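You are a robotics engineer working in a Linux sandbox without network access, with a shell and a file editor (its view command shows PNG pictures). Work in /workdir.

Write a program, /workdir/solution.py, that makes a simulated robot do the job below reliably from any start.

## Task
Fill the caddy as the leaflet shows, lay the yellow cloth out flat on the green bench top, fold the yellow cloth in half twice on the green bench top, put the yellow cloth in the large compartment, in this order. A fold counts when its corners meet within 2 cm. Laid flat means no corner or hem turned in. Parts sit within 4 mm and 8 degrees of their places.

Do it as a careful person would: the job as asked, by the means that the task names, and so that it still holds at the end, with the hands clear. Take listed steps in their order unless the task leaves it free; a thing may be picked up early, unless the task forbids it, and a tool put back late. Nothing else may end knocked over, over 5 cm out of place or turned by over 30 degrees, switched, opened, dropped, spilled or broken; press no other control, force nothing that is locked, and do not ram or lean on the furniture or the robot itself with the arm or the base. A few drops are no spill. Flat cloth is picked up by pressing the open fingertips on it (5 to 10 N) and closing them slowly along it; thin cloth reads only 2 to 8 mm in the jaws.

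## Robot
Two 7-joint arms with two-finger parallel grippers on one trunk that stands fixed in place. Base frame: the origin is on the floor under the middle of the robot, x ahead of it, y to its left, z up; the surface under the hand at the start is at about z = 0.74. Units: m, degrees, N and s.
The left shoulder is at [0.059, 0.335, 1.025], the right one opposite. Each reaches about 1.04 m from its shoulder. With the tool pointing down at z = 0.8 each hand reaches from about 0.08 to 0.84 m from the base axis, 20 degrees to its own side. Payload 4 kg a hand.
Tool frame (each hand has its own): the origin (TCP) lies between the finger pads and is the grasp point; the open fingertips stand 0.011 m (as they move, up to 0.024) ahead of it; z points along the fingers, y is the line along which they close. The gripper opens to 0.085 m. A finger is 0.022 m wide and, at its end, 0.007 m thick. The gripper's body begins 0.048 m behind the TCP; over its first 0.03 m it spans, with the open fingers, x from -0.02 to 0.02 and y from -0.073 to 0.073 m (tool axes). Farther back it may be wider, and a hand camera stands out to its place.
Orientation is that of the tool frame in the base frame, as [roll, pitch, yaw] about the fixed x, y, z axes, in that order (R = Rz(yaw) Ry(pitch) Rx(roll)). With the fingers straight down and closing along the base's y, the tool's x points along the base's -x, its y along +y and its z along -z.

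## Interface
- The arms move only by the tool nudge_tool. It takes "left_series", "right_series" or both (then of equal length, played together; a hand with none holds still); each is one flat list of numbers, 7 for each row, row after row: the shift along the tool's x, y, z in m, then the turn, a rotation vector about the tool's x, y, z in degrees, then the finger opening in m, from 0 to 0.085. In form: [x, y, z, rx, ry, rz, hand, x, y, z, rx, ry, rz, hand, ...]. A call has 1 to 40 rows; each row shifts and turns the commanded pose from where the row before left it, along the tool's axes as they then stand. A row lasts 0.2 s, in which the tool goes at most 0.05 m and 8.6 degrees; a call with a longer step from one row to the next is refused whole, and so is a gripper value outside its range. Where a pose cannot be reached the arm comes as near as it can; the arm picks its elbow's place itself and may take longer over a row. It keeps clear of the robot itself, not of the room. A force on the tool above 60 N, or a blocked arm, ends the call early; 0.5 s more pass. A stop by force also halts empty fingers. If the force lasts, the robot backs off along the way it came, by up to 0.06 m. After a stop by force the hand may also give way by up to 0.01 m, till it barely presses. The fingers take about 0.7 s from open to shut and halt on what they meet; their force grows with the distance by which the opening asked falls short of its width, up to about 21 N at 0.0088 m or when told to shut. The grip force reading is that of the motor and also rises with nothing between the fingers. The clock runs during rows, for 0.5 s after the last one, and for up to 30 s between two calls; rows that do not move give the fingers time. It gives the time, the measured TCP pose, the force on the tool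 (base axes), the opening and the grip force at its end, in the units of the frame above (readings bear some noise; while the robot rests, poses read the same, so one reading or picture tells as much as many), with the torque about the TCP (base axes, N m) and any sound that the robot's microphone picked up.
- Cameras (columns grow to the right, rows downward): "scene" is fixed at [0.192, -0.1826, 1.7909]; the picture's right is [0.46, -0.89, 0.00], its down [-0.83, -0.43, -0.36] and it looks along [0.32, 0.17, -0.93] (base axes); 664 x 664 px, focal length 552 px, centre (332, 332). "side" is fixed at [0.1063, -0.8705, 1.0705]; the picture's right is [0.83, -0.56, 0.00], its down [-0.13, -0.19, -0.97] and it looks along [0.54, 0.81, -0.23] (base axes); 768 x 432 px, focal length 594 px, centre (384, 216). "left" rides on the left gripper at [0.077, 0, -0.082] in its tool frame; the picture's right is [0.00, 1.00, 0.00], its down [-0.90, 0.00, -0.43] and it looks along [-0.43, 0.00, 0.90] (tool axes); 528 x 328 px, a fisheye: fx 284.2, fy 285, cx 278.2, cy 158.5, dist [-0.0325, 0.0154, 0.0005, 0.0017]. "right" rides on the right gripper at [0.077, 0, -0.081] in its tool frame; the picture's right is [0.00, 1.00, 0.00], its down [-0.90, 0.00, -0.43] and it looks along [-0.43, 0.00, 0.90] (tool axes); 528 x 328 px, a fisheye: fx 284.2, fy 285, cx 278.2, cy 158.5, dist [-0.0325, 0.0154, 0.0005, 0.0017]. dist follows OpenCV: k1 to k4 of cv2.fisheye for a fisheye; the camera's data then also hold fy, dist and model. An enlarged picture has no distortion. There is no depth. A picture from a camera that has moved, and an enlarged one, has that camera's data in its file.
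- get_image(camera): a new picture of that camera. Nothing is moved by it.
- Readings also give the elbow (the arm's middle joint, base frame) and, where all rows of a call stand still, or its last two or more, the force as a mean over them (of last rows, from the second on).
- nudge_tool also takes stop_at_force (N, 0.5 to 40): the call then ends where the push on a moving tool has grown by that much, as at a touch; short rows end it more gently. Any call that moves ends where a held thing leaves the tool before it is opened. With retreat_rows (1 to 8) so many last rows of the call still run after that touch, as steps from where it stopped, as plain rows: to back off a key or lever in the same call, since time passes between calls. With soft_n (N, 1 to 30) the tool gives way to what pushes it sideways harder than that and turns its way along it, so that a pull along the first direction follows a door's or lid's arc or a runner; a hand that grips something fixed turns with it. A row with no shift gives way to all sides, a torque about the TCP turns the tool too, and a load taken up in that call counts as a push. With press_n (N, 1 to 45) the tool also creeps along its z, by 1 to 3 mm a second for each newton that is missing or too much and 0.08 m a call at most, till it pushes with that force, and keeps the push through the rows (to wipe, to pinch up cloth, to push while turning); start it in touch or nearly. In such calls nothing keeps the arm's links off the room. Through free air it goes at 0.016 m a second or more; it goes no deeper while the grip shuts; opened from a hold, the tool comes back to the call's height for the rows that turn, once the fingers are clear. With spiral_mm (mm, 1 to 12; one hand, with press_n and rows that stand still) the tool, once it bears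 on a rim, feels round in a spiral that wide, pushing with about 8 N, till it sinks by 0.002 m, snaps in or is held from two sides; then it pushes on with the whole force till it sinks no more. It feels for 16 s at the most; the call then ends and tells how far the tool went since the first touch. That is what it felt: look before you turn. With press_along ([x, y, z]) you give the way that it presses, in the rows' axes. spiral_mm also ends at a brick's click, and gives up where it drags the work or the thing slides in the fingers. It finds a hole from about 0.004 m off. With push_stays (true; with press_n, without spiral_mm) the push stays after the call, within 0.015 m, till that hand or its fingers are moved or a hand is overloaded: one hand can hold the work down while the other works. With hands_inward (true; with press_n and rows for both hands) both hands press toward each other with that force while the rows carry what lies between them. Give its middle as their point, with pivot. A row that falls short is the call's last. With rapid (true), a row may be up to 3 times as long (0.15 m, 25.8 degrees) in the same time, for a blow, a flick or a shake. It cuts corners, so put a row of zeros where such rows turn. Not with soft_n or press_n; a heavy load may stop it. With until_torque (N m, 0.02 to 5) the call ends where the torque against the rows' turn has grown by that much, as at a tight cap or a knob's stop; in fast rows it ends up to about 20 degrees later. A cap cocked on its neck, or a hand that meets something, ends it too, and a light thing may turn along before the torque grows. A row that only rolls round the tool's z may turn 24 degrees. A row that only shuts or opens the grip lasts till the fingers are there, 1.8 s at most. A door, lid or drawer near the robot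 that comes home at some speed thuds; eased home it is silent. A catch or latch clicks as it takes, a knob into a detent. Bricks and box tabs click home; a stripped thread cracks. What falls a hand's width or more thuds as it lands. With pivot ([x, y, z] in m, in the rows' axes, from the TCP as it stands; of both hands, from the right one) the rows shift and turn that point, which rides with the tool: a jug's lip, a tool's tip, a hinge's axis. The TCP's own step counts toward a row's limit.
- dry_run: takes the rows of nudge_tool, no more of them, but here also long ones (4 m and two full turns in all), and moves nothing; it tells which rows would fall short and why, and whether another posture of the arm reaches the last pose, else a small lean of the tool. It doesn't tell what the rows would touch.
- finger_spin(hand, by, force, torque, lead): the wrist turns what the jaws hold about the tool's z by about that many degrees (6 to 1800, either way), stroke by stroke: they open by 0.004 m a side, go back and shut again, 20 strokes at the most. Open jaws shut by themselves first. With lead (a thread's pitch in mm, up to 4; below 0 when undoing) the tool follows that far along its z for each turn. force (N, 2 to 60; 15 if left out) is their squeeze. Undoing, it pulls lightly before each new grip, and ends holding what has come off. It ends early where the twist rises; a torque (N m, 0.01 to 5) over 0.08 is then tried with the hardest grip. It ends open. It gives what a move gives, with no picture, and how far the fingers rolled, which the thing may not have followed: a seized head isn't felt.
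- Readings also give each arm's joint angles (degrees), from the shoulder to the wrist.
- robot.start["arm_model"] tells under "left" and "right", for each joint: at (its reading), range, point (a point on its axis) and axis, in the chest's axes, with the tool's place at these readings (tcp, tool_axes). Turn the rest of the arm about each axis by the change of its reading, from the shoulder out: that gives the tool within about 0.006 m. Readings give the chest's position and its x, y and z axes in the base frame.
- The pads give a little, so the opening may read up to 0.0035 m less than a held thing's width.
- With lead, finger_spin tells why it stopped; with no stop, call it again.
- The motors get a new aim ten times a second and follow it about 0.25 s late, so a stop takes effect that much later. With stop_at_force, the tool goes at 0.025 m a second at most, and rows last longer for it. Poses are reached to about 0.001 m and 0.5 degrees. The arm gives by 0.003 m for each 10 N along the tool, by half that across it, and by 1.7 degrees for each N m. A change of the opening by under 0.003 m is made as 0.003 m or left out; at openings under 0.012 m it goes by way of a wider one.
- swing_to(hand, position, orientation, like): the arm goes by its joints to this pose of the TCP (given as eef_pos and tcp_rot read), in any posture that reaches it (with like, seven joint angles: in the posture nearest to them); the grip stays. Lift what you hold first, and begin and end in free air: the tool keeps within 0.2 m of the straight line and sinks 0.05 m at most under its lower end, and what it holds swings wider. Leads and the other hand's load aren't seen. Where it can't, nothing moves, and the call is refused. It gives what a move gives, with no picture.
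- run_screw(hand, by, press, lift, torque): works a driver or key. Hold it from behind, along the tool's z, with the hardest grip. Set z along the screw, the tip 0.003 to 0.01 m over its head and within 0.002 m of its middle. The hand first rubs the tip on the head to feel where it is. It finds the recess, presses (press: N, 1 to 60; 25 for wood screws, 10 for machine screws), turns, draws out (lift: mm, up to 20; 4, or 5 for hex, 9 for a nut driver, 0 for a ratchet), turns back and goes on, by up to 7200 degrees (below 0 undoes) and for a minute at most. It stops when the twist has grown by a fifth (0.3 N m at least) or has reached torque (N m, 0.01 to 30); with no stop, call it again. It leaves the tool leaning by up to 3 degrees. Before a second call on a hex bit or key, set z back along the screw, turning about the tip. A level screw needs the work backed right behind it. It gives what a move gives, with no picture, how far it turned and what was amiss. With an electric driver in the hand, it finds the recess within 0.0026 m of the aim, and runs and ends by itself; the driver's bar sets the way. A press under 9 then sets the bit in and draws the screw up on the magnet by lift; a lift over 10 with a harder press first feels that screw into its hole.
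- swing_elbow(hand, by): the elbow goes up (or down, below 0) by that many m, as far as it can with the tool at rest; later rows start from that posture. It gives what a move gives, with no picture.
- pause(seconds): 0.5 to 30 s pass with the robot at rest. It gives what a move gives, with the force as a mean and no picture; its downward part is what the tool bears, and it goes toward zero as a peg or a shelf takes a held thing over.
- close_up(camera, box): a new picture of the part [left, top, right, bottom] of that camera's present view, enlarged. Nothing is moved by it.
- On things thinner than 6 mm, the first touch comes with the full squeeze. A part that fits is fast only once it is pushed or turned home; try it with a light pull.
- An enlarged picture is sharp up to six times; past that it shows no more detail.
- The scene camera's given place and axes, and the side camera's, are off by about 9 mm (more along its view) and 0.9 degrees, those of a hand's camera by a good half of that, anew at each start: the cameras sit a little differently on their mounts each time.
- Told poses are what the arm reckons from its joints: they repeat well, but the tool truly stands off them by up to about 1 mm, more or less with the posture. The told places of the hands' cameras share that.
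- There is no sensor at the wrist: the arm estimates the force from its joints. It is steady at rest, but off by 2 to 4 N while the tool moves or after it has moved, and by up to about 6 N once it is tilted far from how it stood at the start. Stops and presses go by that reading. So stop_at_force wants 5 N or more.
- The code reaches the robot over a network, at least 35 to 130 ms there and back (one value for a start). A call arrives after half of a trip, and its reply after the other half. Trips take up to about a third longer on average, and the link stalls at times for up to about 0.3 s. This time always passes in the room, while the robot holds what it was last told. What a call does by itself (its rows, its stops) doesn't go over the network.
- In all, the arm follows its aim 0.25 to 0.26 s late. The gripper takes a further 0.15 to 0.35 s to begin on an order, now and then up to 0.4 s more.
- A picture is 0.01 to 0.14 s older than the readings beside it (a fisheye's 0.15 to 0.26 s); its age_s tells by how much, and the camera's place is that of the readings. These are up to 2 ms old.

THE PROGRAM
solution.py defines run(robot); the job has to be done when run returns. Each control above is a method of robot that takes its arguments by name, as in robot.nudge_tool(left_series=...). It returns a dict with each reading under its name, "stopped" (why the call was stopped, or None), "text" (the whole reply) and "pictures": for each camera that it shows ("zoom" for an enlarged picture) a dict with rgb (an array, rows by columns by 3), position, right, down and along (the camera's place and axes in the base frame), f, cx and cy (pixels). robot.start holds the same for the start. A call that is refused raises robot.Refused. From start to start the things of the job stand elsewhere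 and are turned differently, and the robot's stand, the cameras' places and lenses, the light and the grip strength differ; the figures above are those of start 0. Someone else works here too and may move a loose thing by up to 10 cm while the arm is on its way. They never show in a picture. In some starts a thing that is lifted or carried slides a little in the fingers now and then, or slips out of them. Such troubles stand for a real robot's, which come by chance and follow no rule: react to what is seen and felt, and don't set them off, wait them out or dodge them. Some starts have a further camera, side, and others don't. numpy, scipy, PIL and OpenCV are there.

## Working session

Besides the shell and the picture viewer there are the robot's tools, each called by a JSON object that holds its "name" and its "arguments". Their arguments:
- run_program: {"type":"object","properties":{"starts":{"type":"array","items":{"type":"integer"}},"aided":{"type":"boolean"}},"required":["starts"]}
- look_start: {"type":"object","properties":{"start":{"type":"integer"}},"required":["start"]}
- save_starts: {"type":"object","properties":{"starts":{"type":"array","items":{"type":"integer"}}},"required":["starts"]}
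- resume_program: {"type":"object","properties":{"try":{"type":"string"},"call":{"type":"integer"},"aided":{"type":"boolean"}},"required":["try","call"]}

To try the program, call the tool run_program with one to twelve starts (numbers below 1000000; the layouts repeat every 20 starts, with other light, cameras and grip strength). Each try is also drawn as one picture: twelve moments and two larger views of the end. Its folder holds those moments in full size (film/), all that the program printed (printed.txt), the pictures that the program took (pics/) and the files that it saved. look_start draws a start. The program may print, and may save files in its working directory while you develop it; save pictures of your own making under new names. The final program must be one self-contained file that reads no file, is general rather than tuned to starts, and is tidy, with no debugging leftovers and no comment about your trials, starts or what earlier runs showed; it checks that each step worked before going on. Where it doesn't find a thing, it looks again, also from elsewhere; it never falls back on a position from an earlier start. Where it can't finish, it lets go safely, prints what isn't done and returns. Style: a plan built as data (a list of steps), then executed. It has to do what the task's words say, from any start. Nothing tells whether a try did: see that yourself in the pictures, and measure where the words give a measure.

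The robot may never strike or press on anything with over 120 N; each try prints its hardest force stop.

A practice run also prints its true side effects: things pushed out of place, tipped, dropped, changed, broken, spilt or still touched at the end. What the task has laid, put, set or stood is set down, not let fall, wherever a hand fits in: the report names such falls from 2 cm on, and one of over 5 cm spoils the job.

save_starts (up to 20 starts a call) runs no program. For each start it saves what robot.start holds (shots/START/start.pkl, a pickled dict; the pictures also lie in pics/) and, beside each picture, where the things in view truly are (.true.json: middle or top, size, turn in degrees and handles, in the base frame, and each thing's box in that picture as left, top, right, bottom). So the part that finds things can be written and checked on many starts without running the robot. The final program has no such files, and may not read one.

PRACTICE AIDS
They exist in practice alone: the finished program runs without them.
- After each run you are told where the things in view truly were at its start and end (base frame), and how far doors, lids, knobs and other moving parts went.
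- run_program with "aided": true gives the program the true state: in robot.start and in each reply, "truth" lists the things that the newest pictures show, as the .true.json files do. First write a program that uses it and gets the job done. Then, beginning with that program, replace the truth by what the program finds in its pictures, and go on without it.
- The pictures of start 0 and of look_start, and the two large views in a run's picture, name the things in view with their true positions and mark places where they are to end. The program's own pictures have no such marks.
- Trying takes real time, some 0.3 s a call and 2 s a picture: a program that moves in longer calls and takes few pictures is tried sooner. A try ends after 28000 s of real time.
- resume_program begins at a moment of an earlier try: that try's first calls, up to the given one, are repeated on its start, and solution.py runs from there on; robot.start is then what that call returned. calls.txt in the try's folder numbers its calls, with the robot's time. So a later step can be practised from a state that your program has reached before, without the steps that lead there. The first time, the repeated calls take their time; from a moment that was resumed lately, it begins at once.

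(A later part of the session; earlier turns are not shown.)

```bash
cd /workdir; cat dev/src/40_things.py dev/src/50_workplace.py
```

```text
# ---------------------------------------------------------------- the things of the job

def likeness(chart, colour, blur=0.0025):
    """How like a colour (red, blue, light) each cell is, from 0 to 1."""
    tones = np.minimum(np.dstack(chart.tones(blur / chart.cell)), (0.85, 1.0, 1.0))
    return np.exp(-0.5 * np.sum(((tones - colour) / (0.15, 0.11, 0.5)) ** 2, -1)) * chart.seen


def is_green(chart):
    return chart.seen & (chart.red < 0.13) & (np.abs(chart.blue) < 0.13)


def is_yellow(chart):
    """The cloth: deep yellow, with the paler sheen that borders on it."""
    deep = chart.opened(chart.seen & (chart.blue < -0.5) & (chart.red > 0.2), 0.005)
    return (chart.gaps(deep) < 0.008) & chart.seen & (chart.red > 0.2) & (chart.blue < -0.27) if deep.any() else deep


CADDY_SIZE = (0.22774, 0.34374)
CADDY_WALL = 0.00574
CADDY_FLOOR = BENCH + 0.006
CADDY_TOP = BENCH + 0.030
CADDY_WOOD = (0.51, -0.19, -0.1)
COMPARTMENT = (np.array([0.0, 0.0585]), (0.212, 0.210))


def wall_edges(inset):
    """The top edges of the caddy's walls, outer (inset 0) or inner, with the side on which the wall's top lies."""
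    x, y = np.multiply(CADDY_SIZE, 500) - inset * 1000
    z, turn = CADDY_TOP * 1000, 1 if inset else -1
    return edge_model([edge for s in (1, -1) for edge in (
        ((s * x, 10 - y, z), (s * x, y - 10, z), (s * turn, 0, 0), 40),
        ((10 - x, s * y, z), (x - 10, s * y, z), (0, s * turn, 0), 26))])


def spot_of(x):
    return Spot(x[:2], np.degrees(x[2]))


def fit_caddy(views, spot, reaches=(12, 6, 3, 2)):
    """The caddy's place from the edges of its walls' tops, or None if they are not there."""
    x = np.array([*spot.xy, np.radians(spot.yaw)])
    for reach in reaches:
        model = wall_edges(0.0) if reach > 5 else np.hstack([wall_edges(0.0), wall_edges(CADDY_WALL)])
        spot, pairings = spot_of(x), []
        for view in views:
            image = view.tint[..., 0] - (view.tint[..., 1] if reach > 5 else 0)
            tangents, inward = model[1:] @ spin(spot.yaw).T
            pixels, normals, steps = snap_to_edges(view, image, spot.place(model[0]), tangents, inward, reach)
            good = (steps > 0.04) & (sample(view.clear, pixels) > 0.99)
            pairings.append((view, model[0][good], pixels[good], normals[good], 1.0))
        x, misses = align(pairings, x, lambda x, view, points: view.project(spot_of(x).place(points)), reach)
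    return spot_of(x) if np.sum(misses < 1.0) > max(60, 0.5 * len(misses)) else None


def find_caddy(views, centre, reach, leaflet):
    """The caddy's Spot, turned so that its pockets lie toward -y, or None."""
    chart = Chart(views, CADDY_TOP, centre, reach, 0.004)
    wood = likeness(chart, CADDY_WOOD) * (leaflet.gap(chart.points) > 0)
    score, spot = chart.best_fit(wood, is_green(chart), CADDY_SIZE, (0.004, 0.025), 3)
    spot = fit_caddy(views, spot, (8, 6, 3, 2)) if score > 1.0 else None
    if spot is None:
        return None
    floor = Chart(views, CADDY_FLOOR, spot.xy, 0.21, 0.001)
    lines = cv2.GaussianBlur(floor.light, (0, 0), 4) - floor.light
    half = block(np.arange(-0.08, 0.081, 0.002), np.arange(-0.15, -0.07, 0.002), [0.0])
    ends = [replace(spot, yaw=spot.yaw + turn) for turn in (0, 180)]
    return max(ends, key=lambda end: np.abs(floor.read(lines, end.place(half))).mean())


def rounded(size, radius, z):
    """Points round a rectangle with rounded corners, at a height."""
    rays = np.array([toward(angle) for angle in np.arange(7.5, 360, 15)])
    return at_height(np.sign(rays) * (np.asarray(size) / 2 - radius) + radius * rays, z)


@dataclass(frozen=True, eq=False)
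class Part:
    """A part as the leaflet shows it. Its outline is that of a `body` with clean edges and of rough `bristles`."""
    name: str
    size: tuple
    colour: tuple
    seat: tuple             # x, y and turn of its place in the caddy
    rim: float              # height of what it has to go between
    tips: float             # height of the fingertips above its foot when it is held
    gauge: float            # the opening when it is held
    body: tuple             # length, width, corner radius, lower and upper height
    bristles: tuple = ()

    @property
    def round(self):
        return self.size[0] == self.size[1]

    @property
    def shape(self):
        """Points of its convex outline, and the weight that each deserves in a fit."""
        solids = [(solid, weight) for solid, weight in ((self.body, 1.0), (self.bristles, 0.15)) if solid]
        rings = [(rounded(solid[:2], solid[2], z), weight) for solid, weight in solids for z in solid[3:]]
        return np.vstack([ring for ring, _ in rings]), np.repeat([weight for _, weight in rings], 24)

    def seat_in(self, caddy):
        return Spot(caddy.place(self.seat[:2]), caddy.yaw + self.seat[2])


DIVIDER = Part("divider", (0.214, 0.008, 0.036), (0.46, -0.01, -0.6), (0.0, -0.052, 0), 0.024, 0.016, 0.008,
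               (0.214, 0.008, 0.001, 0.001, 0.0355))
CREAM_BRUSH = Part("cream brush", (0.12, 0.035, 0.038), (0.41, -0.2, -0.4), (-0.030, -0.089, 0), 0.008, 0.026, 0.031,
                   (0.12, 0.035, 0.008, 0.003, 0.012), (0.110, 0.029, 0.002, 0.036))
BLACK_BRUSH = replace(CREAM_BRUSH, name="black brush", colour=(0.39, 0.06, -1.6), seat=(-0.030, -0.140, 0))
DAUBER = Part("dauber", (0.036, 0.036, 0.036), (0.58, -0.21, -0.87), (0.068, -0.089, 90), 0.008, 0.022, 0.031,
              (0.036, 0.036, 0.018, 0.001, 0.012), (0.031, 0.031, 0.0155, 0.035))
TIN = Part("red tin", (0.036, 0.036, 0.024), (0.85, 0.1, -0.4), (0.068, -0.140, 90), 0.008, 0.012, 0.0355,
           (0.036, 0.036, 0.018, 0.014, 0.022))
PARTS = (DIVIDER, CREAM_BRUSH, BLACK_BRUSH, DAUBER, TIN)


def silhouette(view, points, weights, placed):
    """Samples along a convex shape's outline in a view: points, placed tangents and weights."""
    pixels = view.project(placed)
    ring = cv2.convexHull(np.float32(pixels), returnPoints=False).ravel()
    rows = []
    for a, b in zip(ring, np.roll(ring, -1)):
        count = int(np.ceil(length(pixels[a] - pixels[b]) / 6))
        rows += [[*(points[a] + share * (points[b] - points[a])), *unit(placed[b] - placed[a]), min(weights[[a, b]])]
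                 for share in (np.arange(count) + 0.5) / count]
    rows = np.array(rows)
    return rows[:, :3], rows[:, 3:6], rows[:, 6]


def fit_outline(view, part, guess, place, reaches, stiffness=0.0):
    """Fits `place(x, points)` of a part to its outline against the green bench; returns x and the share that fits."""
    image, x = 0.7 * view.tint[..., 0] - view.tint[..., 1], np.array(guess, float)
    shape, trust = part.shape
    for reach in reaches:
        points, tangents, weights = silhouette(view, shape, trust, place(x, shape))
        placed = place(x, points)
        inward = np.cross(tangents, placed - view.origin)
        inward = unit(inward * np.sum(inward * (place(x, shape).mean(0) - placed), -1)[:, None])
        pixels, normals, steps = snap_to_edges(view, image, placed, tangents, inward, reach)
        seen = (sample(view.clear, view.project(placed)) > 0.99) & view.contains(view.project(placed))
        good = seen & (steps > 0.012)
        if good.sum() < 6:
            return x, 0.0
        pairing = (view, points[good], pixels[good], normals[good], weights[good] if reach < 8 else 1.0)
        x, misses = align([pairing], x, lambda x, view, points: view.project(place(x, points)), reach, stiffness)
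    return x, np.sum(misses < 1.5) / seen.sum()


def fit_part(view, part, spot, reaches=(14, 8, 4, 3)):
    """The Spot of a part that stands on the bench near a guess, and the share of its outline that fits."""
    x, share = fit_outline(view, part, [*spot.xy, np.radians(spot.yaw)],
                           lambda x, points: spot_of(x).place(points) + BENCH * UP, reaches, (0, 0, 1.0))
    return spot_of(x), share


LEAFLET_TOP = BENCH + 0.27


class Patch:
    """A flat outline on the bench, which may be empty."""

    def __init__(self, chart, mask):
        self.chart, self.gaps = chart, chart.gaps(mask) - 1.0

    def gap(self, points):
        return self.chart.read(self.gaps, points) + 1.0


class Bench:
    """What is known of the bench top and of the things on it."""

    def __init__(self, views):
        chart = Chart(views, BENCH, (0.62, 0.0), np.array([0.55, 0.9]), 0.003)
        greens = chart.outlines(chart.opened(is_green(chart), 0.012))
        if not greens or area(greens[0]) < 0.2:
            raise Trouble("the green bench top is not in sight")
        centre, self.size, yaw = cv2.minAreaRect(np.float32(np.vstack([g for g in greens if area(g) > 0.02])))
        self.top = Spot(np.array(centre), yaw)
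        self.reach = np.abs(spin(yaw)[:2, :2]) @ self.size / 2 + 0.02
        white = (chart.red > 0.15) & (chart.red < 0.45) & (chart.blue > 0.0) & (chart.light > -0.35)
        sheets = [line for line in chart.outlines(chart.opened(white & (self.inset(chart.points) > 0.015), 0.007))
                  if area(line) > 0.002]
        self.leaflet = Patch(chart, chart.filled(hull(np.vstack(sheets))) if sheets else np.zeros_like(white))
        self.caddy, self.cloth, self.spots = None, None, {}
        self.update(views, PARTS)

    def update(self, views, parts):
        """Finds the caddy, the cloth and these parts anew in views of the whole bench."""
        self.caddy = find_caddy(views, self.top.xy, self.reach, self.leaflet) if self.caddy is None else (
            fit_caddy(views, self.caddy, (8, 6, 3, 2)) or find_caddy(views, self.top.xy, self.reach, self.leaflet))
        if self.caddy is None:
            raise Trouble("the caddy is not in sight")
        chart = Chart(views, BENCH + 0.01, self.top.xy, self.reach, 0.0025)
        self.cloth = Patch(chart, is_yellow(chart) & self.open_top(chart.points))
        self.spots = {}
        for part in parts:
            spot = self.search(views, part, self.top.xy, self.reach, 0.0025)
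            if spot is not None:
                self.spots[part] = spot

    def inset(self, points):
        """How far points lie within the bench's edges."""
        return -self.top.gap(points, self.size)

    def open_top(self, points):
        return (self.inset(points) > 0) & (self.leaflet.gap(points) > 0.004) & (self.caddy.gap(points, CADDY_SIZE) > 0)

    def room(self, points, but=None):
        """The distance from points to the nearest thing, leaving out one part or the cloth."""
        gaps = [self.leaflet.gap(points), self.caddy.gap(points, CADDY_SIZE)]
        gaps += [spot.gap(points, part.size) for part, spot in self.spots.items() if part is not but]
        return np.min(gaps + ([] if but is self.cloth else [self.cloth.gap(points)]), axis=0)

    def hand_room(self, pose):
        """How far a hand in this pose keeps from the leaflet, which leans back."""
        centres, radii = pose.pos + HAND_BALLS[:, :3] @ pose.axes.T, HAND_BALLS[:, 3]
        gaps = self.leaflet.gap(centres - np.outer(centres[:, 2] - BENCH, [0.35, 0.0, 0.0]))
        return float(np.min(np.maximum(gaps, centres[:, 2] - LEAFLET_TOP) - radii))

    def search(self, views, part, centre, reach, cell):
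        """The Spot on the open bench top that looks most like a part, or None."""
        chart = Chart(views, BENCH + part.size[2] - 0.004, centre, reach, cell)
        like = likeness(chart, part.colour, 0.0025 if part.bristles else 0.001)
        like *= (self.inset(chart.points) > -0.02) & (self.leaflet.gap(chart.points) > 0) & ~is_yellow(chart)
        like *= self.caddy.gap(chart.points, CADDY_SIZE) > 0.002
        foreign = np.float32(~is_green(chart) & ~is_yellow(chart) & (self.inset(chart.points) > 0))
        core = np.maximum(np.subtract(part.size[:2], 0.01), 0.006)
        step = 180 if part.round else 3 if part is DIVIDER else 10
        score, spot = chart.best_fit(like, -0.6 * np.maximum(like, 0.7 * foreign), core, (0.014, 0.026), step)
        self.score = score
        return spot if score > 0.3 else None
# ---------------------------------------------------------------- the arms at the bench

CRUISE = BENCH + 0.13


class Workplace:
    """The arms, their cameras and what these have shown of the bench."""

    def __init__(self, robot):
        self.rig = Rig(robot)
        self.arms = list(self.rig.arms.values())
        self.eyes = {arm: Eye(self.rig, arm) for arm in self.arms}
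        self.bench = None

    @staticmethod
    def stations(arm, shift=(0.0, 0.0)):
        """Poses from which an arm sees its half of the bench, the inner one first."""
        targets = [at_height(np.add((0.5, arm.sign * y), shift), BENCH) for y in (0.16, 0.5)]
        return [viewing_pose(target, 0.47, arm.sign * 90, -16) for target in targets]

    def reach(self, arm, pose, **options):
        """Takes an empty hand to a pose, by the joints where rows cannot get it there."""
        if any(map(arm.can_run, arm.routes(pose, CRUISE))):
            stopped = self.rig.travel(arm, pose, CRUISE, **options)
        else:
            self.rig.go(arm, arm.aim.at(max(arm.aim.pos[2], CRUISE)), **options)
            stopped = self.rig.swing(arm, pose, arm.posture(pose))
        if stopped:
            raise Trouble(f"the {arm.side} arm was stopped on its way: {stopped}")

    def park(self, arm):
        home = Pose(arm.around(arm.sign * 47, 0.40, 1.02), arm.sign * 110)
        if length(arm.aim.pos - home.pos) > 0.02:
            self.reach(arm, home, speed=0.24)

    def get_ready(self):
        """Brings the arms into a known posture, calibrates their cameras and finds everything on the bench."""
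        views = []
        for arm in self.arms:
            outer = self.stations(arm)[1]
            self.rig.swing(arm, outer, arm.posture(outer))
        for arm, eye in self.eyes.items():
            shots, fingers = [], []
            for pose in self.stations(arm):
                self.reach(arm, pose, opening=WIDE_OPEN, still=3)
                shots.append((eye.picture(), arm.pose, arm.width))
                fingers += eye.finger_pictures()
            eye.calibrate(fingers, [shot[0] for shot in shots])
            views += [eye.view(*shot) for shot in shots]
        self.bench = Bench(views)
        for arm in self.arms:
            arm.room = self.bench.hand_room

    def survey(self, parts, shift=(0.0, 0.0)):
        """Looks over the whole bench again."""
        views = []
        for arm, eye in self.eyes.items():
            self.park(self.rig.other(arm))
            for pose in self.stations(arm, shift):
                self.reach(arm, pose, opening=WIDE_OPEN, still=3, speed=0.24)
                views.append(eye.look(None))
        self.bench.update(views, parts)
        return views

    def viewpoint(self, arm, target, distance, heading):
        """A pose from which an arm sees a target from above, with about this heading, or None."""
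        options = itertools.product((0, 30, -30, 60, -60, 90, -90, 135, -135, 180), (0, -15, 12, 24, 36))
        for turn, pitch in sorted(options, key=lambda option: abs(option[0]) / 6 + abs(option[1] + 5)):
            pose = viewing_pose(target, distance, heading + turn, pitch)
            if arm.posture(pose, 10) is not None:
                return pose
        return None

    def look_at(self, arm, target, distance, heading, box=MIDDLE_BOX):
        pose = self.viewpoint(arm, target, distance, heading)
        if pose is None:
            raise Trouble(f"the {arm.side} hand cannot get a view of {np.round(target, 2)}")
        self.park(self.rig.other(arm))
        self.reach(arm, pose, opening=WIDE_OPEN, still=3, speed=0.24)
        return self.eyes[arm].look(box)
```

```bash
cd /workdir; cat dev/src/60_filling.py dev/dbg.py dev/e8.py dev/util.py dev/t_survey.py dev/last.sh
```

```text
# ---------------------------------------------------------------- filling the caddy

class Mishap(Exception):
    """Something went amiss that a fresh look and another go can mend."""


@dataclass(frozen=True)
class Grasp:
    """How a hand holds a part: pitched about the closing line, and `shift` off its middle toward the camera."""
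    arm: Arm
    part: Part
    pitch: float
    shift: float

    def pose(self, spot, foot, roll=0.0):
        """The tool's pose for the part at a Spot that is turned like the hand's heading; `roll` tips it on its side."""
        tips = [-self.shift, 0.0, self.part.tips + 0.008 * abs(toward(self.pitch)[1])]
        upright = with_tips_at(tips, 0.0, lean_toward((1.0, 0.0), self.pitch), self.part.gauge)
        turn = spin(spot.yaw) @ turn_matrix(np.radians([roll, 0.0, 0.0]))
        foot += abs(toward(roll)[1]) * self.part.size[1] / 2
        return Pose.from_axes(at_height(spot.xy, foot) + turn @ upright.pos, turn @ upright.axes)

    def strain(self, spot, roll):
        """The wrist's angle when it stands the part at a Spot, or None if it cannot."""
        postures = [self.arm.posture(self.pose(spot, BENCH + height, roll)) for height in (0.0, 0.07)]
        return None if any(joints is None for joints in postures) else float(np.degrees(postures[0][6]))

    def solid(self, points):
        """Points of the held part in the tool's frame."""
        pose = self.pose(Spot(np.zeros(2)), 0.0)
        return (points - pose.pos) @ pose.axes


@dataclass(frozen=True)
class Transfer:
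    grasp: Grasp
    source: Spot
    goal: Spot
    roll: float
    seats: bool
    cost: float


class Filler:
    """Takes parts from the bench to their places in the caddy."""

    PITCHES = (0, 7, -7, 14, -14, 22, -22)
    RELAY_COST = 10
    GOES = 10

    def __init__(self, place):
        self.place, self.rig, self.bench = place, place.rig, place.bench
        self.seated = []

    def fit(self, part):
        for _ in range(self.GOES):
            try:
                if self.attempt(part):
                    self.seated.append(part)
                    return
            except Mishap as mishap:
                print(f"{part.name}: {mishap}")
        raise Trouble(f"the {part.name} does not get into its place")

    def attempt(self, part):
        """Moves a part to its seat or to where the other hand can take it; tells whether it is seated."""
        self.find(part)
        transfer = self.plan(part)
        arm = transfer.grasp.arm
        self.examine(arm, part, transfer.source.yaw)
        transfer = self.plan(part)
        if transfer.grasp.arm is not arm:
            return False
        grasp = self.pick(transfer.grasp, transfer.source)
        if not transfer.seats:
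            self.set_down(grasp, transfer.goal)
            return False
        self.insert(grasp, transfer.goal, transfer.roll)
        return True

    # ---- finding

    def find(self, part):
        for shift in ((0.0, 0.0), (-0.06, 0.03)):
            if part not in self.bench.spots:
                self.place.survey([p for p in PARTS if p not in self.seated], shift)
        if part not in self.bench.spots:
            raise Trouble(f"the {part.name} is not in sight")

    def examine(self, arm, part, heading):
        """Measures from close by where a part stands."""
        for _ in range(3):
            guess = self.bench.spots.pop(part)
            view = self.place.look_at(arm, at_height(guess.xy, BENCH + 0.02), 0.17 + 0.4 * part.size[0], heading)
            spot = self.bench.search([view], part, guess.xy, 0.2, 0.0015)
            if spot is None:
                raise Mishap("it is not where it was")
            fitted, share = fit_part(view, part, spot)
            self.bench.spots[part] = fitted if share > 0.4 else spot
            log('examine',part.name,round(share,2),off(part,fitted),off(part,spot))
            if share > 0.4 and length(spot.xy - guess.xy) < 0.04:
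                return
        raise Trouble(f"the {part.name} does not stand as it should")

    # ---- planning

    def finger_room(self, grasp, spot):
        side = grasp.part.size[1] / 2 + 0.015
        fingers = block((-grasp.shift - 0.011, -grasp.shift + 0.011), (-side - 0.012, -side, side, side + 0.012), [0])
        return float(self.bench.room(spot.place(fingers), but=grasp.part).min())

    def ways(self, grasp, spot, step, rolls=(0,)):
        """The turns of a Spot, `step` apart, at which a grasp works, each with its roll and its wrist angle."""
        turned = [replace(spot, yaw=spot.yaw + turn) for turn in range(0, 360, step)]
        return [(way, roll, strain) for way in turned for roll in rolls
                if (strain := grasp.strain(way, roll)) is not None]

    def transfer(self, arm, part, source, goal, seats):
        """The easiest way for an arm to take a part from one Spot to another, or None."""
        step = 30 if part.round else 180
        shifts = (0.035, 0.06) if part is DIVIDER else (0.0,) if part.round else (0.0, 0.03)
        rolls = (0, 5, -5, 9, -9) if seats and part is not DIVIDER else (0,)
        best = None
        for pitch, shift in itertools.product(self.PITCHES, shifts):
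            grasp, base = Grasp(arm, part, pitch, shift), abs(pitch) + 150 * (shift - shifts[0])
            goals = self.ways(grasp, goal, 180 if seats else step, rolls) if not best or base < best.cost else []
            for start, _, first in self.ways(grasp, source, step) if goals else []:
                cramped = 1200 * np.clip(0.012 - self.finger_room(grasp, start), 0.0, 0.03)
                for end, roll, last in goals:
                    cost = base + cramped + 2.5 * abs(roll) + (abs(first - last) + abs(first) / 2) / 100
                    if not best or cost < best.cost:
                        best = Transfer(grasp, start, end, roll, seats, cost)
        return best

    def free_spots(self, part):
        """Spots on the open bench with room for a part and for fingers, those between the arms first."""
        near = np.array([0.48, 0.0])
        grid = block(np.arange(-0.3, 0.31, 0.03), np.arange(-0.39, 0.4, 0.03), [0.0])[:, :2] + near
        outline = block(np.linspace(-0.5, 0.5, 7) * part.size[0], np.array([-0.5, 0.5]) * part.size[1], [0.0])
        spots = []
        for yaw in (0,) if part.round else (0, 45, 90, 135):
            points = grid[:, None] + Spot(np.zeros(2), yaw).place(outline[:, :2])
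            room = np.minimum(self.bench.room(points, but=part), self.bench.inset(points)).min(1)
            spots += [(length(xy - near) - 4 * min(gap, 0.06), Spot(xy, yaw)) for xy, gap in zip(grid, room) if gap > 0.03]
        return [spot for _, spot in sorted(spots, key=lambda pair: pair[0])]

    def plan(self, part):
        """A Transfer to the part's seat, or else to a Spot from which one is possible."""
        source, seat = self.bench.spots[part], part.seat_in(self.bench.caddy)
        arms = sorted(self.place.arms, key=lambda arm: length(arm.shoulder[:2] - seat.xy))
        options = [way for arm in arms if (way := self.transfer(arm, part, source, seat, True))]
        if all(way.cost > self.RELAY_COST for way in options):
            relays = (self.relay(arms, part, source, spot, seat) for spot in self.free_spots(part)[:40])
            options += itertools.islice(filter(None, relays), 3)
        if not options:
            raise Trouble(f"no hand can bring the {part.name} to its place")
        return min(options, key=lambda way: way.cost)

    def relay(self, arms, part, source, spot, seat):
        """The first of two Transfers that seat a part by way of a Spot, with the cost of both, or None."""
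        second = self.transfer(arms[0], part, spot, seat, True)
        firsts = [way for arm in arms if second and (way := self.transfer(arm, part, source, spot, False))]
        first = min(firsts, key=lambda way: way.cost, default=None)
        return first and replace(first, cost=first.cost + second.cost + self.RELAY_COST)

    # ---- handling

    def holds(self, grasp):
        return abs(grasp.arm.width - grasp.part.gauge) < 0.0025 + 0.06 * grasp.part.gauge

    def let_go(self, arm):
        self.rig.grip({arm: arm.width + 0.007}, 2)
        self.rig.go(arm, arm.aim.shifted(0.045 * UP), speed=0.12)

    def pick(self, grasp, spot):
        """Grips a part where it stands; returns the grasp as it turned out."""
        arm, part, pose = grasp.arm, grasp.part, grasp.pose(spot, BENCH)
        spare = np.clip(2 * self.finger_room(grasp, spot) + 0.02, 0.012, 0.03)
        self.place.reach(arm, pose.shifted((part.size[2] - part.tips + 0.012) * UP), opening=part.size[1] + spare, still=1)
        blocked = self.rig.go(arm, pose, speed=0.04, stop_at_force=8)
        if not blocked or arm.pose.pos[2] < pose.pos[2] + 0.003:
            self.rig.trim(arm, pose)
            self.rig.grip({arm: part.size[1]}, 2)
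            self.rig.grip({arm: 0.0})
            if self.holds(grasp):
                hand = Spot(spot.xy + (arm.pose.pos - pose.pos)[:2], spot.yaw)
                found, share = fit_part(self.place.eyes[arm].look(), part, hand, (14, 8, 4))
                log('picked',part.name,arm.side,grasp.pitch,arm.width,round(share,2),(hand.local(found.xy)*1000).round(1),off(part,found))
                del self.bench.spots[part]
                return replace(grasp, shift=grasp.shift + (hand.local(found.xy)[0] if share > 0.4 else 0.0))
        self.let_go(arm)
        raise Mishap("the fingers did not get hold of it")

    def carry(self, grasp, spot, roll=0.0):
        """Carries the held part to just over a Spot."""
        arm = grasp.arm
        line = np.linspace(arm.aim.pos[:2], spot.xy, 20)
        height = 0.085 if self.bench.cloth.gap(line).min() < grasp.part.size[0] / 2 + 0.04 else 0.056
        goal = grasp.pose(spot, BENCH + 0.056, roll)
        stopped = self.rig.travel(arm, goal, goal.pos[2] + height - 0.056, speed=0.15, still=2)
        if stopped or not self.holds(grasp):
            log('LOST',stopped,arm.width); show(arm); self.rig.robot.get_image(camera='scene'); log(tr(grasp.part))
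            self.let_go(arm)
            raise Mishap("it slipped out of the fingers")

    def lower(self, arm, floor):
        """Feels down toward a tool height; returns how far above it the tool stays."""
        self.rig.go(arm, arm.aim.at(floor - 0.003), speed=0.03, stop_at_force=6)
        return arm.pose.pos[2] - floor

    def set_down(self, grasp, spot):
        arm, pose = grasp.arm, grasp.pose(spot, BENCH)
        self.carry(grasp, spot)
        self.rig.go(arm, pose.shifted(0.015 * UP), speed=0.08)
        self.lower(arm, pose.pos[2])
        self.let_go(arm)
        self.bench.spots[grasp.part] = spot

    def insert(self, grasp, seat, roll):
        arm, part = grasp.arm, grasp.part
        turn = seat.yaw - part.seat_in(self.bench.caddy).yaw
        self.carry(grasp, seat, roll)
        view = self.place.eyes[arm].look(None)
        caddy = fit_caddy([view], self.bench.caddy, (8, 6, 3, 2))
        log('hover',caddy and offc(caddy), 'in hand',inhand(grasp))
        self.place.eyes[arm].look()
        self.bench.caddy = caddy or self.bench.caddy
        seat = part.seat_in(self.bench.caddy)
        pose = grasp.pose(replace(seat, yaw=seat.yaw + turn), CADDY_FLOOR, roll)
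        above = pose.shifted((part.rim + 0.003) * UP)
        self.rig.go(arm, above, speed=0.06, still=1)
        self.rig.trim(arm, above)
        show(arm,'above'); log(((arm.pose.pos-above.pos)*1000).round(1),round(wrap(arm.pose.heading-above.heading),2))
        left = self.lower(arm, pose.pos[2])
        log('left',round(left*1000,1),LAST[arm.side+'_wrist_torque'])
        if left > 0.003:
            down = [float(v) for v in -arm.aim.axes[2]]
            self.rig.play({arm: [(arm.aim, 0.0)] * 12}, press_n=8, spiral_mm=4, press_along=down)
            log('spiral',round((arm.pose.pos[2]-pose.pos[2])*1000,1),LAST['text'][:300])
        self.let_go(arm)
        self.place.look_at(arm, at_height(self.bench.caddy.place([0.0, -0.09]), CADDY_FLOOR), 0.28, arm.aim.heading)
        t=tr(part); c=truth('wooden caddy'); log('SEATED',part.name,t and ((Spot(np.array(c['centre'][:2]),c['yaw']).local(t['centre'])-part.seat[:2])*1000).round(1),t and round((t['centre'][2]-part.size[2]/2-CADDY_FLOOR)*1000),t and t.get('tilt'))


# ---- development helpers
import pickle, time
np.set_printoptions(precision=4, suppress=True, linewidth=220)
SHOTS = []
LOG = open('log.txt', 'w')
def log(*a):
    print('[%.0f]' % LAST.get('clock', 0), *a, file=LOG, flush=True)
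LAST = {}
class Spy:
    def __init__(s, robot):
        s.robot = robot; s.start = robot.start; s.Refused = robot.Refused; s.n = 0; s.verbose = False
        LAST.update(robot.start)
    def __getattr__(s, name):
        def f(**kw):
            r = getattr(s.robot, name)(**kw); s.n += 1
            LAST.update(r)
            if name in ('get_image', 'close_up'):
                SHOTS.append(dict(n=s.n, cam=kw['camera'], pic=list(r['pictures'].values())[0], truth=r.get('truth'),
                                  read={k: v for k, v in LAST.items() if k not in ('pictures', 'text', 'truth', 'arm_model')}))
            if r.get('stopped') or any('sound' in k or 'heard' in k for k in r):
                if s.verbose or 'changed by as much' not in str(r.get('stopped')):
                    log('  !', s.n, name, str(r.get('stopped'))[:150], {k: v for k, v in r.items() if 'sound' in k or 'heard' in k})
            return r
        return f
def truth(name):
    for t in LAST.get('truth') or []:
        if name in t['name']: return t
def show(arm, tag=''):
    log(tag, arm.side, 'pos', arm.pose.pos, 'h %.1f' % arm.pose.heading, 'err', ((arm.pose.pos - arm.aim.pos) * 1000).round(1), 'F', arm.force, 'w', arm.width, 'q', np.degrees(arm.joints).round())
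def save_shots():
    pickle.dump(SHOTS, open('shots.pkl', 'wb'))
NAMES={'divider':'divider','cream brush':'cream shoe brush','black brush':'black shoe brush','dauber':'round dauber','red tin':'red wax tin'}
def tr(p): return truth(NAMES[p.name])
def off(p,s):
    t=tr(p)
    return t and ((s.local(t['centre'])*1000).round(1).tolist(),0 if p.round else round(float(wrap(s.yaw-t['yaw'],180)),1))
def offc(s):
    t=truth('wooden caddy')
    return t and ((s.local(t['centre'])*1000).round(1).tolist(),round(float(wrap(s.yaw-t['yaw'])),2))
def inhand(g):
    t=tr(g.part)
    return t and (((np.array(t['centre'])-g.arm.pose.pos)@g.arm.pose.axes-g.solid(np.array([0,0,g.part.size[2]/2])))*1000).round(1).tolist()+[t.get('tilt')]
def run(robot):
  robot=Spy(robot)
  try:
    place=Workplace(robot); place.get_ready(); f=Filler(place)
    for p in PARTS: f.fit(p)
    for a in place.arms: place.park(a)
    log('FILLED',robot.n)
  except Trouble as e: log('TROUBLE',e); print(e)
  finally: save_shots()
from lib import *
import json,glob,pickle,os
from PIL import Image
from mont import mont
np.set_printoptions(precision=4,suppress=True,linewidth=220)
def loadpic(f):
    p=json.load(open(f[:-4]+'.json')); p['rgb']=np.array(Image.open(f).convert('RGB')); p['file']=f; return p
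def runpics(d,pat='*'): return [loadpic(f) for f in sorted(glob.glob(f'/workdir/runs/{d}/pics/{pat}.png'),key=lambda f:int(os.path.basename(f).split('_')[0]))]
def start_truth(i):
    T={}
    for f in glob.glob(f'/workdir/shots/{i}/pics/*.true.json'):
        for t in json.load(open(f))['things']: T[t['name']]=t
    return T
def dots(im,uv,col=(0,255,255),k=1):
    for u in uv:
        if np.all(np.abs(u)<5000): cv2.circle(im,(int(round(((u[0]+.5)*k-.5)*16)),int(round(((u[1]+.5)*k-.5)*16))),16,col,-1,cv2.LINE_AA,4)
if os.path.exists('/workdir/my/a.png'): os.remove('/workdir/my/a.png')
from util import *
class Fake: robot=None
def load(d):
    i=int(d.split('start')[1])%20; S=pickle.load(open(d+'/shots.pkl','rb')); st=pickle.load(open(f'/workdir/shots/{i}/start.pkl','rb'))
    views=[]; eyes={}
    for side in SIDES:
        a=Arm(side,st); e=Eye(Fake,a); s=[x for x in S if x['cam']==side][:6]; eyes[side]=e
        e.calibrate([(k,x['pic']) for k,x in zip((-1,1,-1,1),s[1:3]+s[4:6])],[s[0]['pic'],s[3]['pic']])
        for x in (s[0],s[3]): a.take_readings(x['read']); views.append(e.view(x['pic'],a.pose,a.width))
    return i,S,eyes,views
def rgb(c): return (np.clip(c.tint*[80,110,90],0,255)*c.seen[...,None]).astype(np.uint8).transpose(1,0,2)[::-1,::-1].copy()
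if __name__=='__main__':
  ims=[]
  for d in sorted(glob.glob('/workdir/runs/035*')):
    i,S,eyes,views=load(d); print(i,[(e.mount*[1e3,1e3,1e3,57,57,57]).round(1) for e in eyes.values()])
    pickle.dump((i,views),open(f'/tmp/sv{i}.pkl','wb'))
    ims.append(rgb(Chart(views,BENCH,[0.62,0],np.array([0.5,0.85]),0.002)))
  v=views[0]; im=v.rgb.copy(); im[v.clear==0,2]=150; ims.append(im)
  mont(ims,'/workdir/my/a.png',2,800)
#!/bin/bash
# last.sh [npics] [cols] [size]: log of the newest run and a montage of its last pictures
cd /workdir; rm -f my/a.png; d=$(ls -d runs/* | tail -1); cut -c1-260 $d/log.txt | tail -${LINES_MAX:-40}; tail -1 $d/calls.txt | cut -c1-100
[ -n "$1" ] && python3 dev/mont.py my/a.png ${2:-3} ${3:-450} $(ls $d/pics/*.png | sort -t/ -k4 -n | tail -$1)
```

View /workdir/start0/pics/000_scene.png

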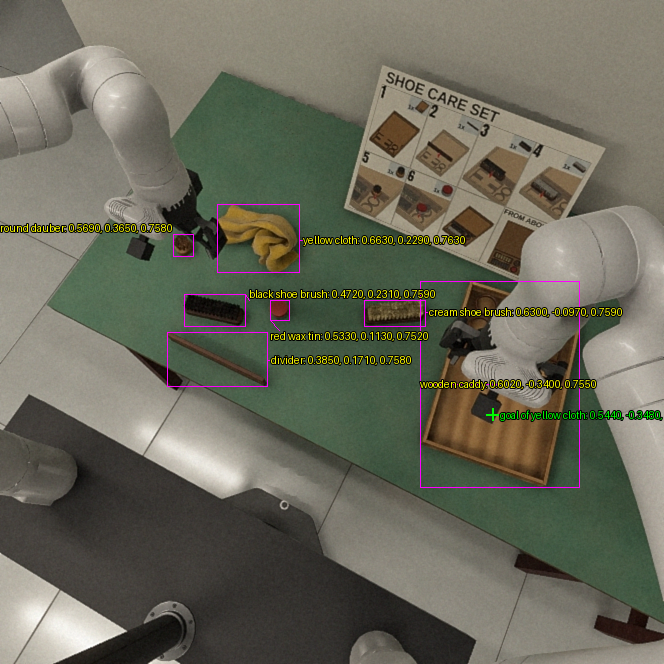

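```bash
cd /workdir; cat runs/036_start2/log.txt | cut -c1-330; cat dev/common.py; cat dev/mont.py
```

```text
[40] examine divider 0.88 ([3.0, 0.0], 0.3) ([7.7, -0.8], 1.0)
[52] picked divider right 0 0.0081 0.7 [-0.6 -0.4] ([-2.5, 0.2], 0.1)
[57] hover ([-0.4, -0.7], 0.27) in hand [1.7, -0.2, -0.1, 0]
[62] above right pos [ 0.4873 -0.2351  0.8129] h -115.7 err [0.4 0.7 0.1] F [ 0.7  0.  -0.8] w 0.0081 q [ -2.  37. -20. 106.  19.  40.  34.]
[62] [-0.   0.8  0.1] 0.03
[63] left 23.1 [-0.06, -0.23, 0.04]
[66]   ! 38 nudge_tool stopped in row 10 (right hand): it sank and bears again, or is held from two sides; the commanded pose is now the measured one {}
[66] spiral 15.5 clock: 65.6
left_eef_pos: [0.333, 0.6222, 1.0204]
left_tcp_rot: [-180.0, 0.1, -70.3]
left_contact_force: [-1.3, -0.4, 1.0]
left_mean force: [-1.26, -0.36, 1.06]
left_wrist_torque: [0.06, -0.23, 0.01]
left_grip_width: 0.0852
left_finger_force: 0.1
left_joint angles: [-62.7, 15.4, -20.2, 94.4, 5.6, 71
[70] SEATED divider [3.1 0.1] 12 7
[74] examine cream brush 1.0 ([0.4, 0.1], 0.4) ([-1.0, 1.0], 1.0)
[85] picked cream brush right 0 0.0308 0.97 [-0.9 -0.4] ([0.5, 0.1], 0.1)
[90] hover ([-1.1, -0.6], 0.34) in hand [-0.5, -0.4, 0.5, 0]
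[93]   ! 57 nudge_tool stopped in row 2 (right hand): the force on the tool passed its limit at 79 N (the readings are from after the stop); the commanded pose is now the me {}
[95]   ! 59 nudge_tool stopped in row 2 (right hand): the force on the tool passed its limit at 71 N (the readings are from after the stop); the commanded pose is now the me {}
[95] above right pos [ 0.5138 -0.2855  0.8307] h -115.4 err [0. 0. 0.] F [-0.1 -1.2  7. ] w 0.0308 q [-11.  38. -25. 102.  21.  45.  41.]
[95] [ 8.  -2.4 24.8] 0.26
[96] left 35.9 [0.19, 0.22, -0.02]
[107]   ! 61 nudge_tool stopped in row 12 (right hand): it sank and bears again, or is held from two sides; the commanded pose is now the measured one {}
[107] spiral 19.6 clock: 106.9
left_eef_pos: [0.3329, 0.6223, 1.0204]
left_tcp_rot: [-180.0, 0.0, -70.3]
left_contact_force: [-1.5, -0.9, 0.0]
left_mean force: [-1.55, -0.7, -0.02]
left_wrist_torque: [0.13, -0.23, -0.16]
left_grip_width: 0.0852
left_finger_force: 0.1
left_joint angles: [-62.7, 15.4, -20.1, 94.4, 5.6,
[112] SEATED cream brush [ 4.  -8.2] 10 10
[116] examine black brush 1.0 ([0.7, 0.3], -0.3) ([-3.0, -1.0], -2.0)
[125] picked black brush right 0 0.0308 0.93 [ 0.9 -0.2] ([-1.7, 0.0], -0.3)
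[130] hover ([0.6, 0.5], 0.24) in hand [0.9, -0.4, 0.6, 0]
[135] above right pos [ 0.5396 -0.3341  0.8107] h 64.4 err [0. 0. 0.] F [-1.  -2.8 34.3] w 0.0308 q [ 29.  47.  48.  99. -43.  55. -78.]
[135] [ 0.8 -0.7  4.8] 0.16
[136] left 16.1 [-0.01, 0.01, 0.08]
[141]   ! 83 nudge_tool stopped in row 12 (right hand): it sank and bears again, or is held from two sides; the commanded pose is now the measured one {}
[141] spiral 5.1 clock: 140.7
left_eef_pos: [0.3328, 0.6224, 1.0204]
left_tcp_rot: [-180.0, 0.1, -70.3]
left_contact_force: [0.3, -0.9, 1.8]
left_mean force: [-0.22, -0.62, 1.68]
left_wrist_torque: [0.12, -0.03, -0.11]
left_grip_width: 0.0852
left_finger_force: 0.1
left_joint angles: [-62.7, 15.4, -20.1, 94.4, 5.6, 
[145] SEATED black brush [-3.6 -1. ] 5 5
[155] examine dauber 0.84 ([0.2, -0.6], 0) ([-3.5, 2.0], 0)
[164] picked dauber left -7 0.032 0.93 [-0.9  0.1] ([-0.4, -0.2], 0)
[171] hover ([0.2, 1.1], 0.28) in hand [-0.6, 0.1, 0.0, 1]
[175]   ! 103 nudge_tool stopped in row 2 (left hand): the force on the tool passed its limit at 60 N (the readings are from after the stop); the commanded pose is now the mea {}
[177] above left pos [ 0.5352 -0.2247  0.8166] h 154.2 err [0. 0. 0.] F [-1.6 -1.7 23. ] w 0.036 q [ 52.  66.   5.  37.  -2.  70. -24.]
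[177] [ 1.9 -4.2 13.9] -0.12
[178] left 25.1 [-0.16, -0.1, -0.14]
[195] spiral 24.9 clock: 195.1
left_eef_pos: [0.5336, -0.2257, 0.8166]
left_tcp_rot: [179.2, -7.9, -25.2]
left_contact_force: [-1.3, 1.0, 9.3]
left_mean force: [-1.32, -0.13, 8.12]
left_wrist_torque: [-0.01, -0.13, -0.08]
left_grip_width: 0.036
left_finger_force: 27.5
left_joint angles: [51.9, 65.8, 4.6, 37.7, -1.7, 
[200] SEATED dauber [ -8.3 -24.3] 9 94
[207] examine red tin 0.98 ([0.5, -0.3], 0) ([0.5, 0.0], 0)
[218] picked red tin left 0 0.0356 1.0 [ 0.5 -0.1] ([-0.7, 0.8], 0)
[240] examine red tin 0.96 ([-0.0, 0.2], 0) ([3.5, 2.5], 0)
[249] picked red tin right 0 0.0356 1.0 [-0.2  0.1] ([-0.2, -0.5], 0)
[253] hover ([0.5, 0.8], 0.15) in hand [1.4, -0.5, -0.1, 0]
[258] above right pos [ 0.5818 -0.2452  0.7922] h 154.5 err [ 0.4 -1.1  0.4] F [ 0.2 -1.1  1.5] w 0.0356 q [ 26.  48.  29.  89. -28.  50. -12.]
[258] [-0.2 -0.7  0.7] 0.35
[260] left 4.7 [0.07, -0.08, 0.1]
[277] spiral 4.5 clock: 276.8
left_eef_pos: [0.3325, 0.623, 1.0201]
left_tcp_rot: [180.0, 0.1, -69.9]
left_contact_force: [-2.5, -0.9, 0.7]
left_mean force: [-2.51, -0.64, 0.5]
left_wrist_torque: [0.12, -0.39, -0.02]
left_grip_width: 0.0424
left_finger_force: 0.1
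left_joint angles: [-29.0, 14.5, 23.3, 95.6, -5.9, 71
[282] SEATED red tin [0.9 3.4] 6 27
[286] FILLED 151
def park(rig,arm):
    p=Pose(arm.shoulder+[0.13,arm.sign*0.29,0.10],arm.sign*110)
    rig.swing(arm,p,arm.posture(p))
def view_pose(target,dist,heading,pitch=0):
    p=Pose(np.zeros(3),heading,lean_toward(toward(heading),pitch))
    along=p.axes@unit([-0.30,0,0.95])
    return p.shifted(target-dist*along-p.axes@[0.077,0,-0.082])
def tip(w): return -0.0367+np.sqrt(0.0605**2-(w/2-0.0052)**2)
def reachable_pose(arm,pos,headings,zs,leans=(0,8,16,24,-10,-20)):
    out=pos[:2]-arm.shoulder[:2]
    for lean in leans:
        c=[Pose(at_height(pos,zs[0]),h,lean_toward(out,lean)) for h in headings]
        c=[q for q in c if all(arm.posture(q.at(z),10) is not None for z in zs)]
        if c: return min(c,key=lambda q:abs(wrap(q.heading-arm.sign*110)))
def clear(rig):
    T={t['name']:t for t in rig.robot.start['truth']}; L=rig.left
    g=np.array(T['green bench top']['top'])
    for n,w in (('divider',0.008),('cream shoe brush',0.035),('black shoe brush',0.035),('round dauber',0.036),('red wax tin',0.036)):
        t=T.get(n)
        if t is None: continue
        p=np.array(t['centre']); hs=[t['yaw'],t['yaw']+180] if n[0]!='r' else [90,150,30]
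        q=reachable_pose(L,p,hs,(0.772,0.88))
        if q is None: log('skip',n); continue
        try:
            rig.go(L,q.at(0.88),q,opening=w+0.03,speed=0.24); rig.grip({L:0.0})
            rig.go(L,q.at(0.88),Pose(np.array([0.47,g[1]+0.76,0.88]),q.heading),speed=0.24); rig.grip({L:0.06})
        except Trouble as e: log(e)
def cloth(robot,tag,cam='scene'):
    robot.get_image(camera=cam); t=truth('cloth')
    if t is None: log(tag,'not seen'); return None
    c=np.array(t['own_corners']); log(tag,t['own_corners'],'open',t['lies_open'],'top',t['top_z'],'sides',(length(c-np.roll(c,1,0))*1000).round())
    return c
def pinch(rig,poses,opening=0.035,force=7,rows=6):
    rig.move({a:[p.at(0.80),p.at(0.74+tip(opening)+0.004)] for a,p in poses.items()},openings={a:opening for a in poses},speed=0.15)
    rig.play({a:[(a.aim,opening)]*5+[(a.aim,w) for w in np.linspace(opening,0,rows+1)[1:]]+[(a.aim,0.0)]*2 for a in poses},press_n=force)
    for a in poses: show(a,'pinched')
def overhead(rig,arm,c,d=0.36):
    for h in (20,60,100,0,140):
      for pitch in (0,10,20):
        p=view_pose(at_height(c,0.74),d,arm.sign*h,pitch)
        if arm.posture(p) is not None:
            rig.go(arm,p,still=3,opening=0.085); rig.robot.close_up(camera=arm.side,box=[130,0,426,296]); return
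def pinch_corner(rig,arm,p,c,inset=0.014,sideways=False,**k):
    d=unit((c-p)[:2]); p=p[:2]+d*inset; h=bearing(d)+(0 if sideways else 90)
    q=reachable_pose(arm,at_height(p,0),[h,h+180],(0.76,0.9))
    rig.go(arm,q.at(0.86)); pinch(rig,{arm:q},**k); return q
def P(arm,x,y,z,h):
    q=reachable_pose(arm,np.array([x,y,z]),[h],(z,),leans=(0,8,16,24,32,45,-10,-20))
    if q is None: raise Trouble(f'no pose {x,y,z,h}')
    return q
def hand(robot,arm,box=[190,170,366,328]): robot.close_up(camera=arm.side,box=box)
def tip_pose(arm,p,d,inset=0.012,tilt=5,op=0.04):
  for pitch in (0,10,-10,20,-20,30,-30,40,-40):
    c=[]
    for h in (90,-90):
        A=turn_matrix(np.radians([*lean_toward(d,tilt),0]))@turn_matrix(np.radians([*(d*pitch),0]))@spin(bearing(d)+h)@FINGERS_DOWN
        q=Pose.from_axes(at_height(p[:2]+d*inset,0.74),A); q=q.shifted(-A[:,2]*tip(op)+[0,0,0.001+op/2*np.sin(np.radians(abs(tilt)))+0.008*np.sin(np.radians(abs(pitch)))])
        j=arm.posture(q)
        if j is not None and arm.posture(q.shifted([0,0,0.08])) is not None: c.append((abs(j[6]),q))
    if c: log('pitch',pitch); return min(c,key=lambda t:t[0])[1]
  raise Trouble('no tip pose')
def nip(rig,qs,op=0.04,f=8,rows=6):
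    rig.move({a:[q.shifted([0,0,0.035]),q] for a,q in qs.items()},openings={a:op for a in qs},speed=0.2)
    rig.play({a:[(q,op)]*5+[(q,w) for w in np.linspace(op,0,rows+1)[1:]]+[(q,0.0)] for a,q in qs.items()},press_n=f)
    for a in qs: show(a,'nipped')
def T(arm,tip_pos,h,lean=(0,0)):
    tip_pos=np.array(tip_pos,float); out=tip_pos[:2]-arm.shoulder[:2]
    for k in sorted(range(-50,61,5),key=abs):
        q=Pose(tip_pos,h,np.array(lean,float)+lean_toward(out,k)); q=q.shifted(-q.axes[:,2]*0.0236)
        if arm.posture(q,10) is not None: return q
    raise Trouble(f'no pose {tip_pos}')
def corner_pose(arm,tip_pos,hem,body,phi,bend,flip=1,pitch=0):
    """hem: level unit vector toward the other hand; body: level direction of trailing; phi: cloth's angle from hanging."""
    hem=at_height(hem,0); down=-UP*np.cos(np.radians(phi))+at_height(body,0)*np.sin(np.radians(phi))
    D=unit(hem+down); X=unit(down-hem)*flip
    n=np.cross(D,X); n=n*np.sign(-n[2]+1e-6*(-n[:2]@body))
    Z=D*np.cos(np.radians(bend))+n*np.sin(np.radians(bend))
    A=np.array([X,np.cross(Z,X),Z]).T@turn_matrix(np.radians([0,pitch,0]))
    return Pose.from_axes(tip_pos-A[:,2]*0.0236,A)
def sideshot(robot,p,r=0.05):
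    v=View(SIDE[0]); u=v.project(p); k=r*v.focal[0]/length(p-v.origin)
    robot.close_up(camera='side',box=[float(x) for x in (u[0]-k,u[1]-k*0.8,u[0]+k,u[1]+k*0.4)])
SIDE=[]
def scoop(rig,qs,ds,op=0.056,f=8,rows=8):
    """qs: final (closed) poses; ds: inward directions."""
    at=lambda a,w: qs[a].shifted(at_height(-ds[a]*w/2,0))
    dz=[0,0,tip(op)-0.0236]
    rig.move({a:[at(a,op).shifted([0,0,0.03]),at(a,op).shifted(dz)] for a in qs},openings={a:op for a in qs},speed=0.2)
    ws=[op]*4+list(np.linspace(op,0,rows+1)[1:])+[0]
    lag=[op]*2+ws[:-2]
    rig.play({a:[(at(a,v).shifted(dz),w) for w,v in zip(ws+[0,0],lag+[0,0])] for a in qs},press_n=f)
    for a in qs: show(a,'scooped')
def level(arm,d,z):
    """upright pose over the present fingertip spot"""
    t=arm.aim.pos+arm.aim.axes[:,2]*0.0236
    return Pose(at_height(t,z+0.0236),arm.aim.heading)
def unroll(rig,outs,z=0.746,zs=0.749,op=0.05,sweep=0.05):
    qs={a:level(a,outs[a],z) for a in outs}
    rig.move({a:[q] for a,q in qs.items()},speed=0.1,still=1)
    for a in outs: show(a,'down')
    ws=list(np.linspace(0.012,op,4))+[op,op]; lag=[0.002,0.002]+ws[:-2]
    rig.play({a:[(qs[a].shifted(at_height(outs[a]*v/2,tip(v)-0.0236)),w) for w,v in zip(ws,lag)] for a in outs})
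    for a in outs: show(a,'open')
    yield
    rig.move({a:[a.aim.shifted([0,0,zs-z]),a.aim.shifted(at_height(outs[a]*sweep,zs-z))] for a in outs},speed=0.08)
    yield
    rig.move({a:[a.aim.shifted([0,0,0.05])] for a in outs})
import sys
from PIL import Image, ImageDraw
def mont(files,out,cols=3,size=None,label=True):
    ims=[Image.open(f).convert('RGB') if isinstance(f,str) else Image.fromarray(f) for f in files]
    if size: ims=[im.resize((int(im.width*size/max(im.size)),int(im.height*size/max(im.size))),Image.LANCZOS) for im in ims]
    w=max(i.width for i in ims);h=max(i.height for i in ims)
    M=Image.new('RGB',(w*min(cols,len(ims)),h*((len(ims)+cols-1)//cols)))
    for k,im in enumerate(ims):
        if label: ImageDraw.Draw(im).text((3,3),files[k].split('/')[-1][:-4] if isinstance(files[k],str) else str(k),fill=(255,0,255))
        M.paste(im,(k%cols*w,k//cols*h))
    M.save(out)
if __name__=='__main__':
    mont(sys.argv[4:],sys.argv[1],int(sys.argv[2]),int(sys.argv[3]) or None)
```

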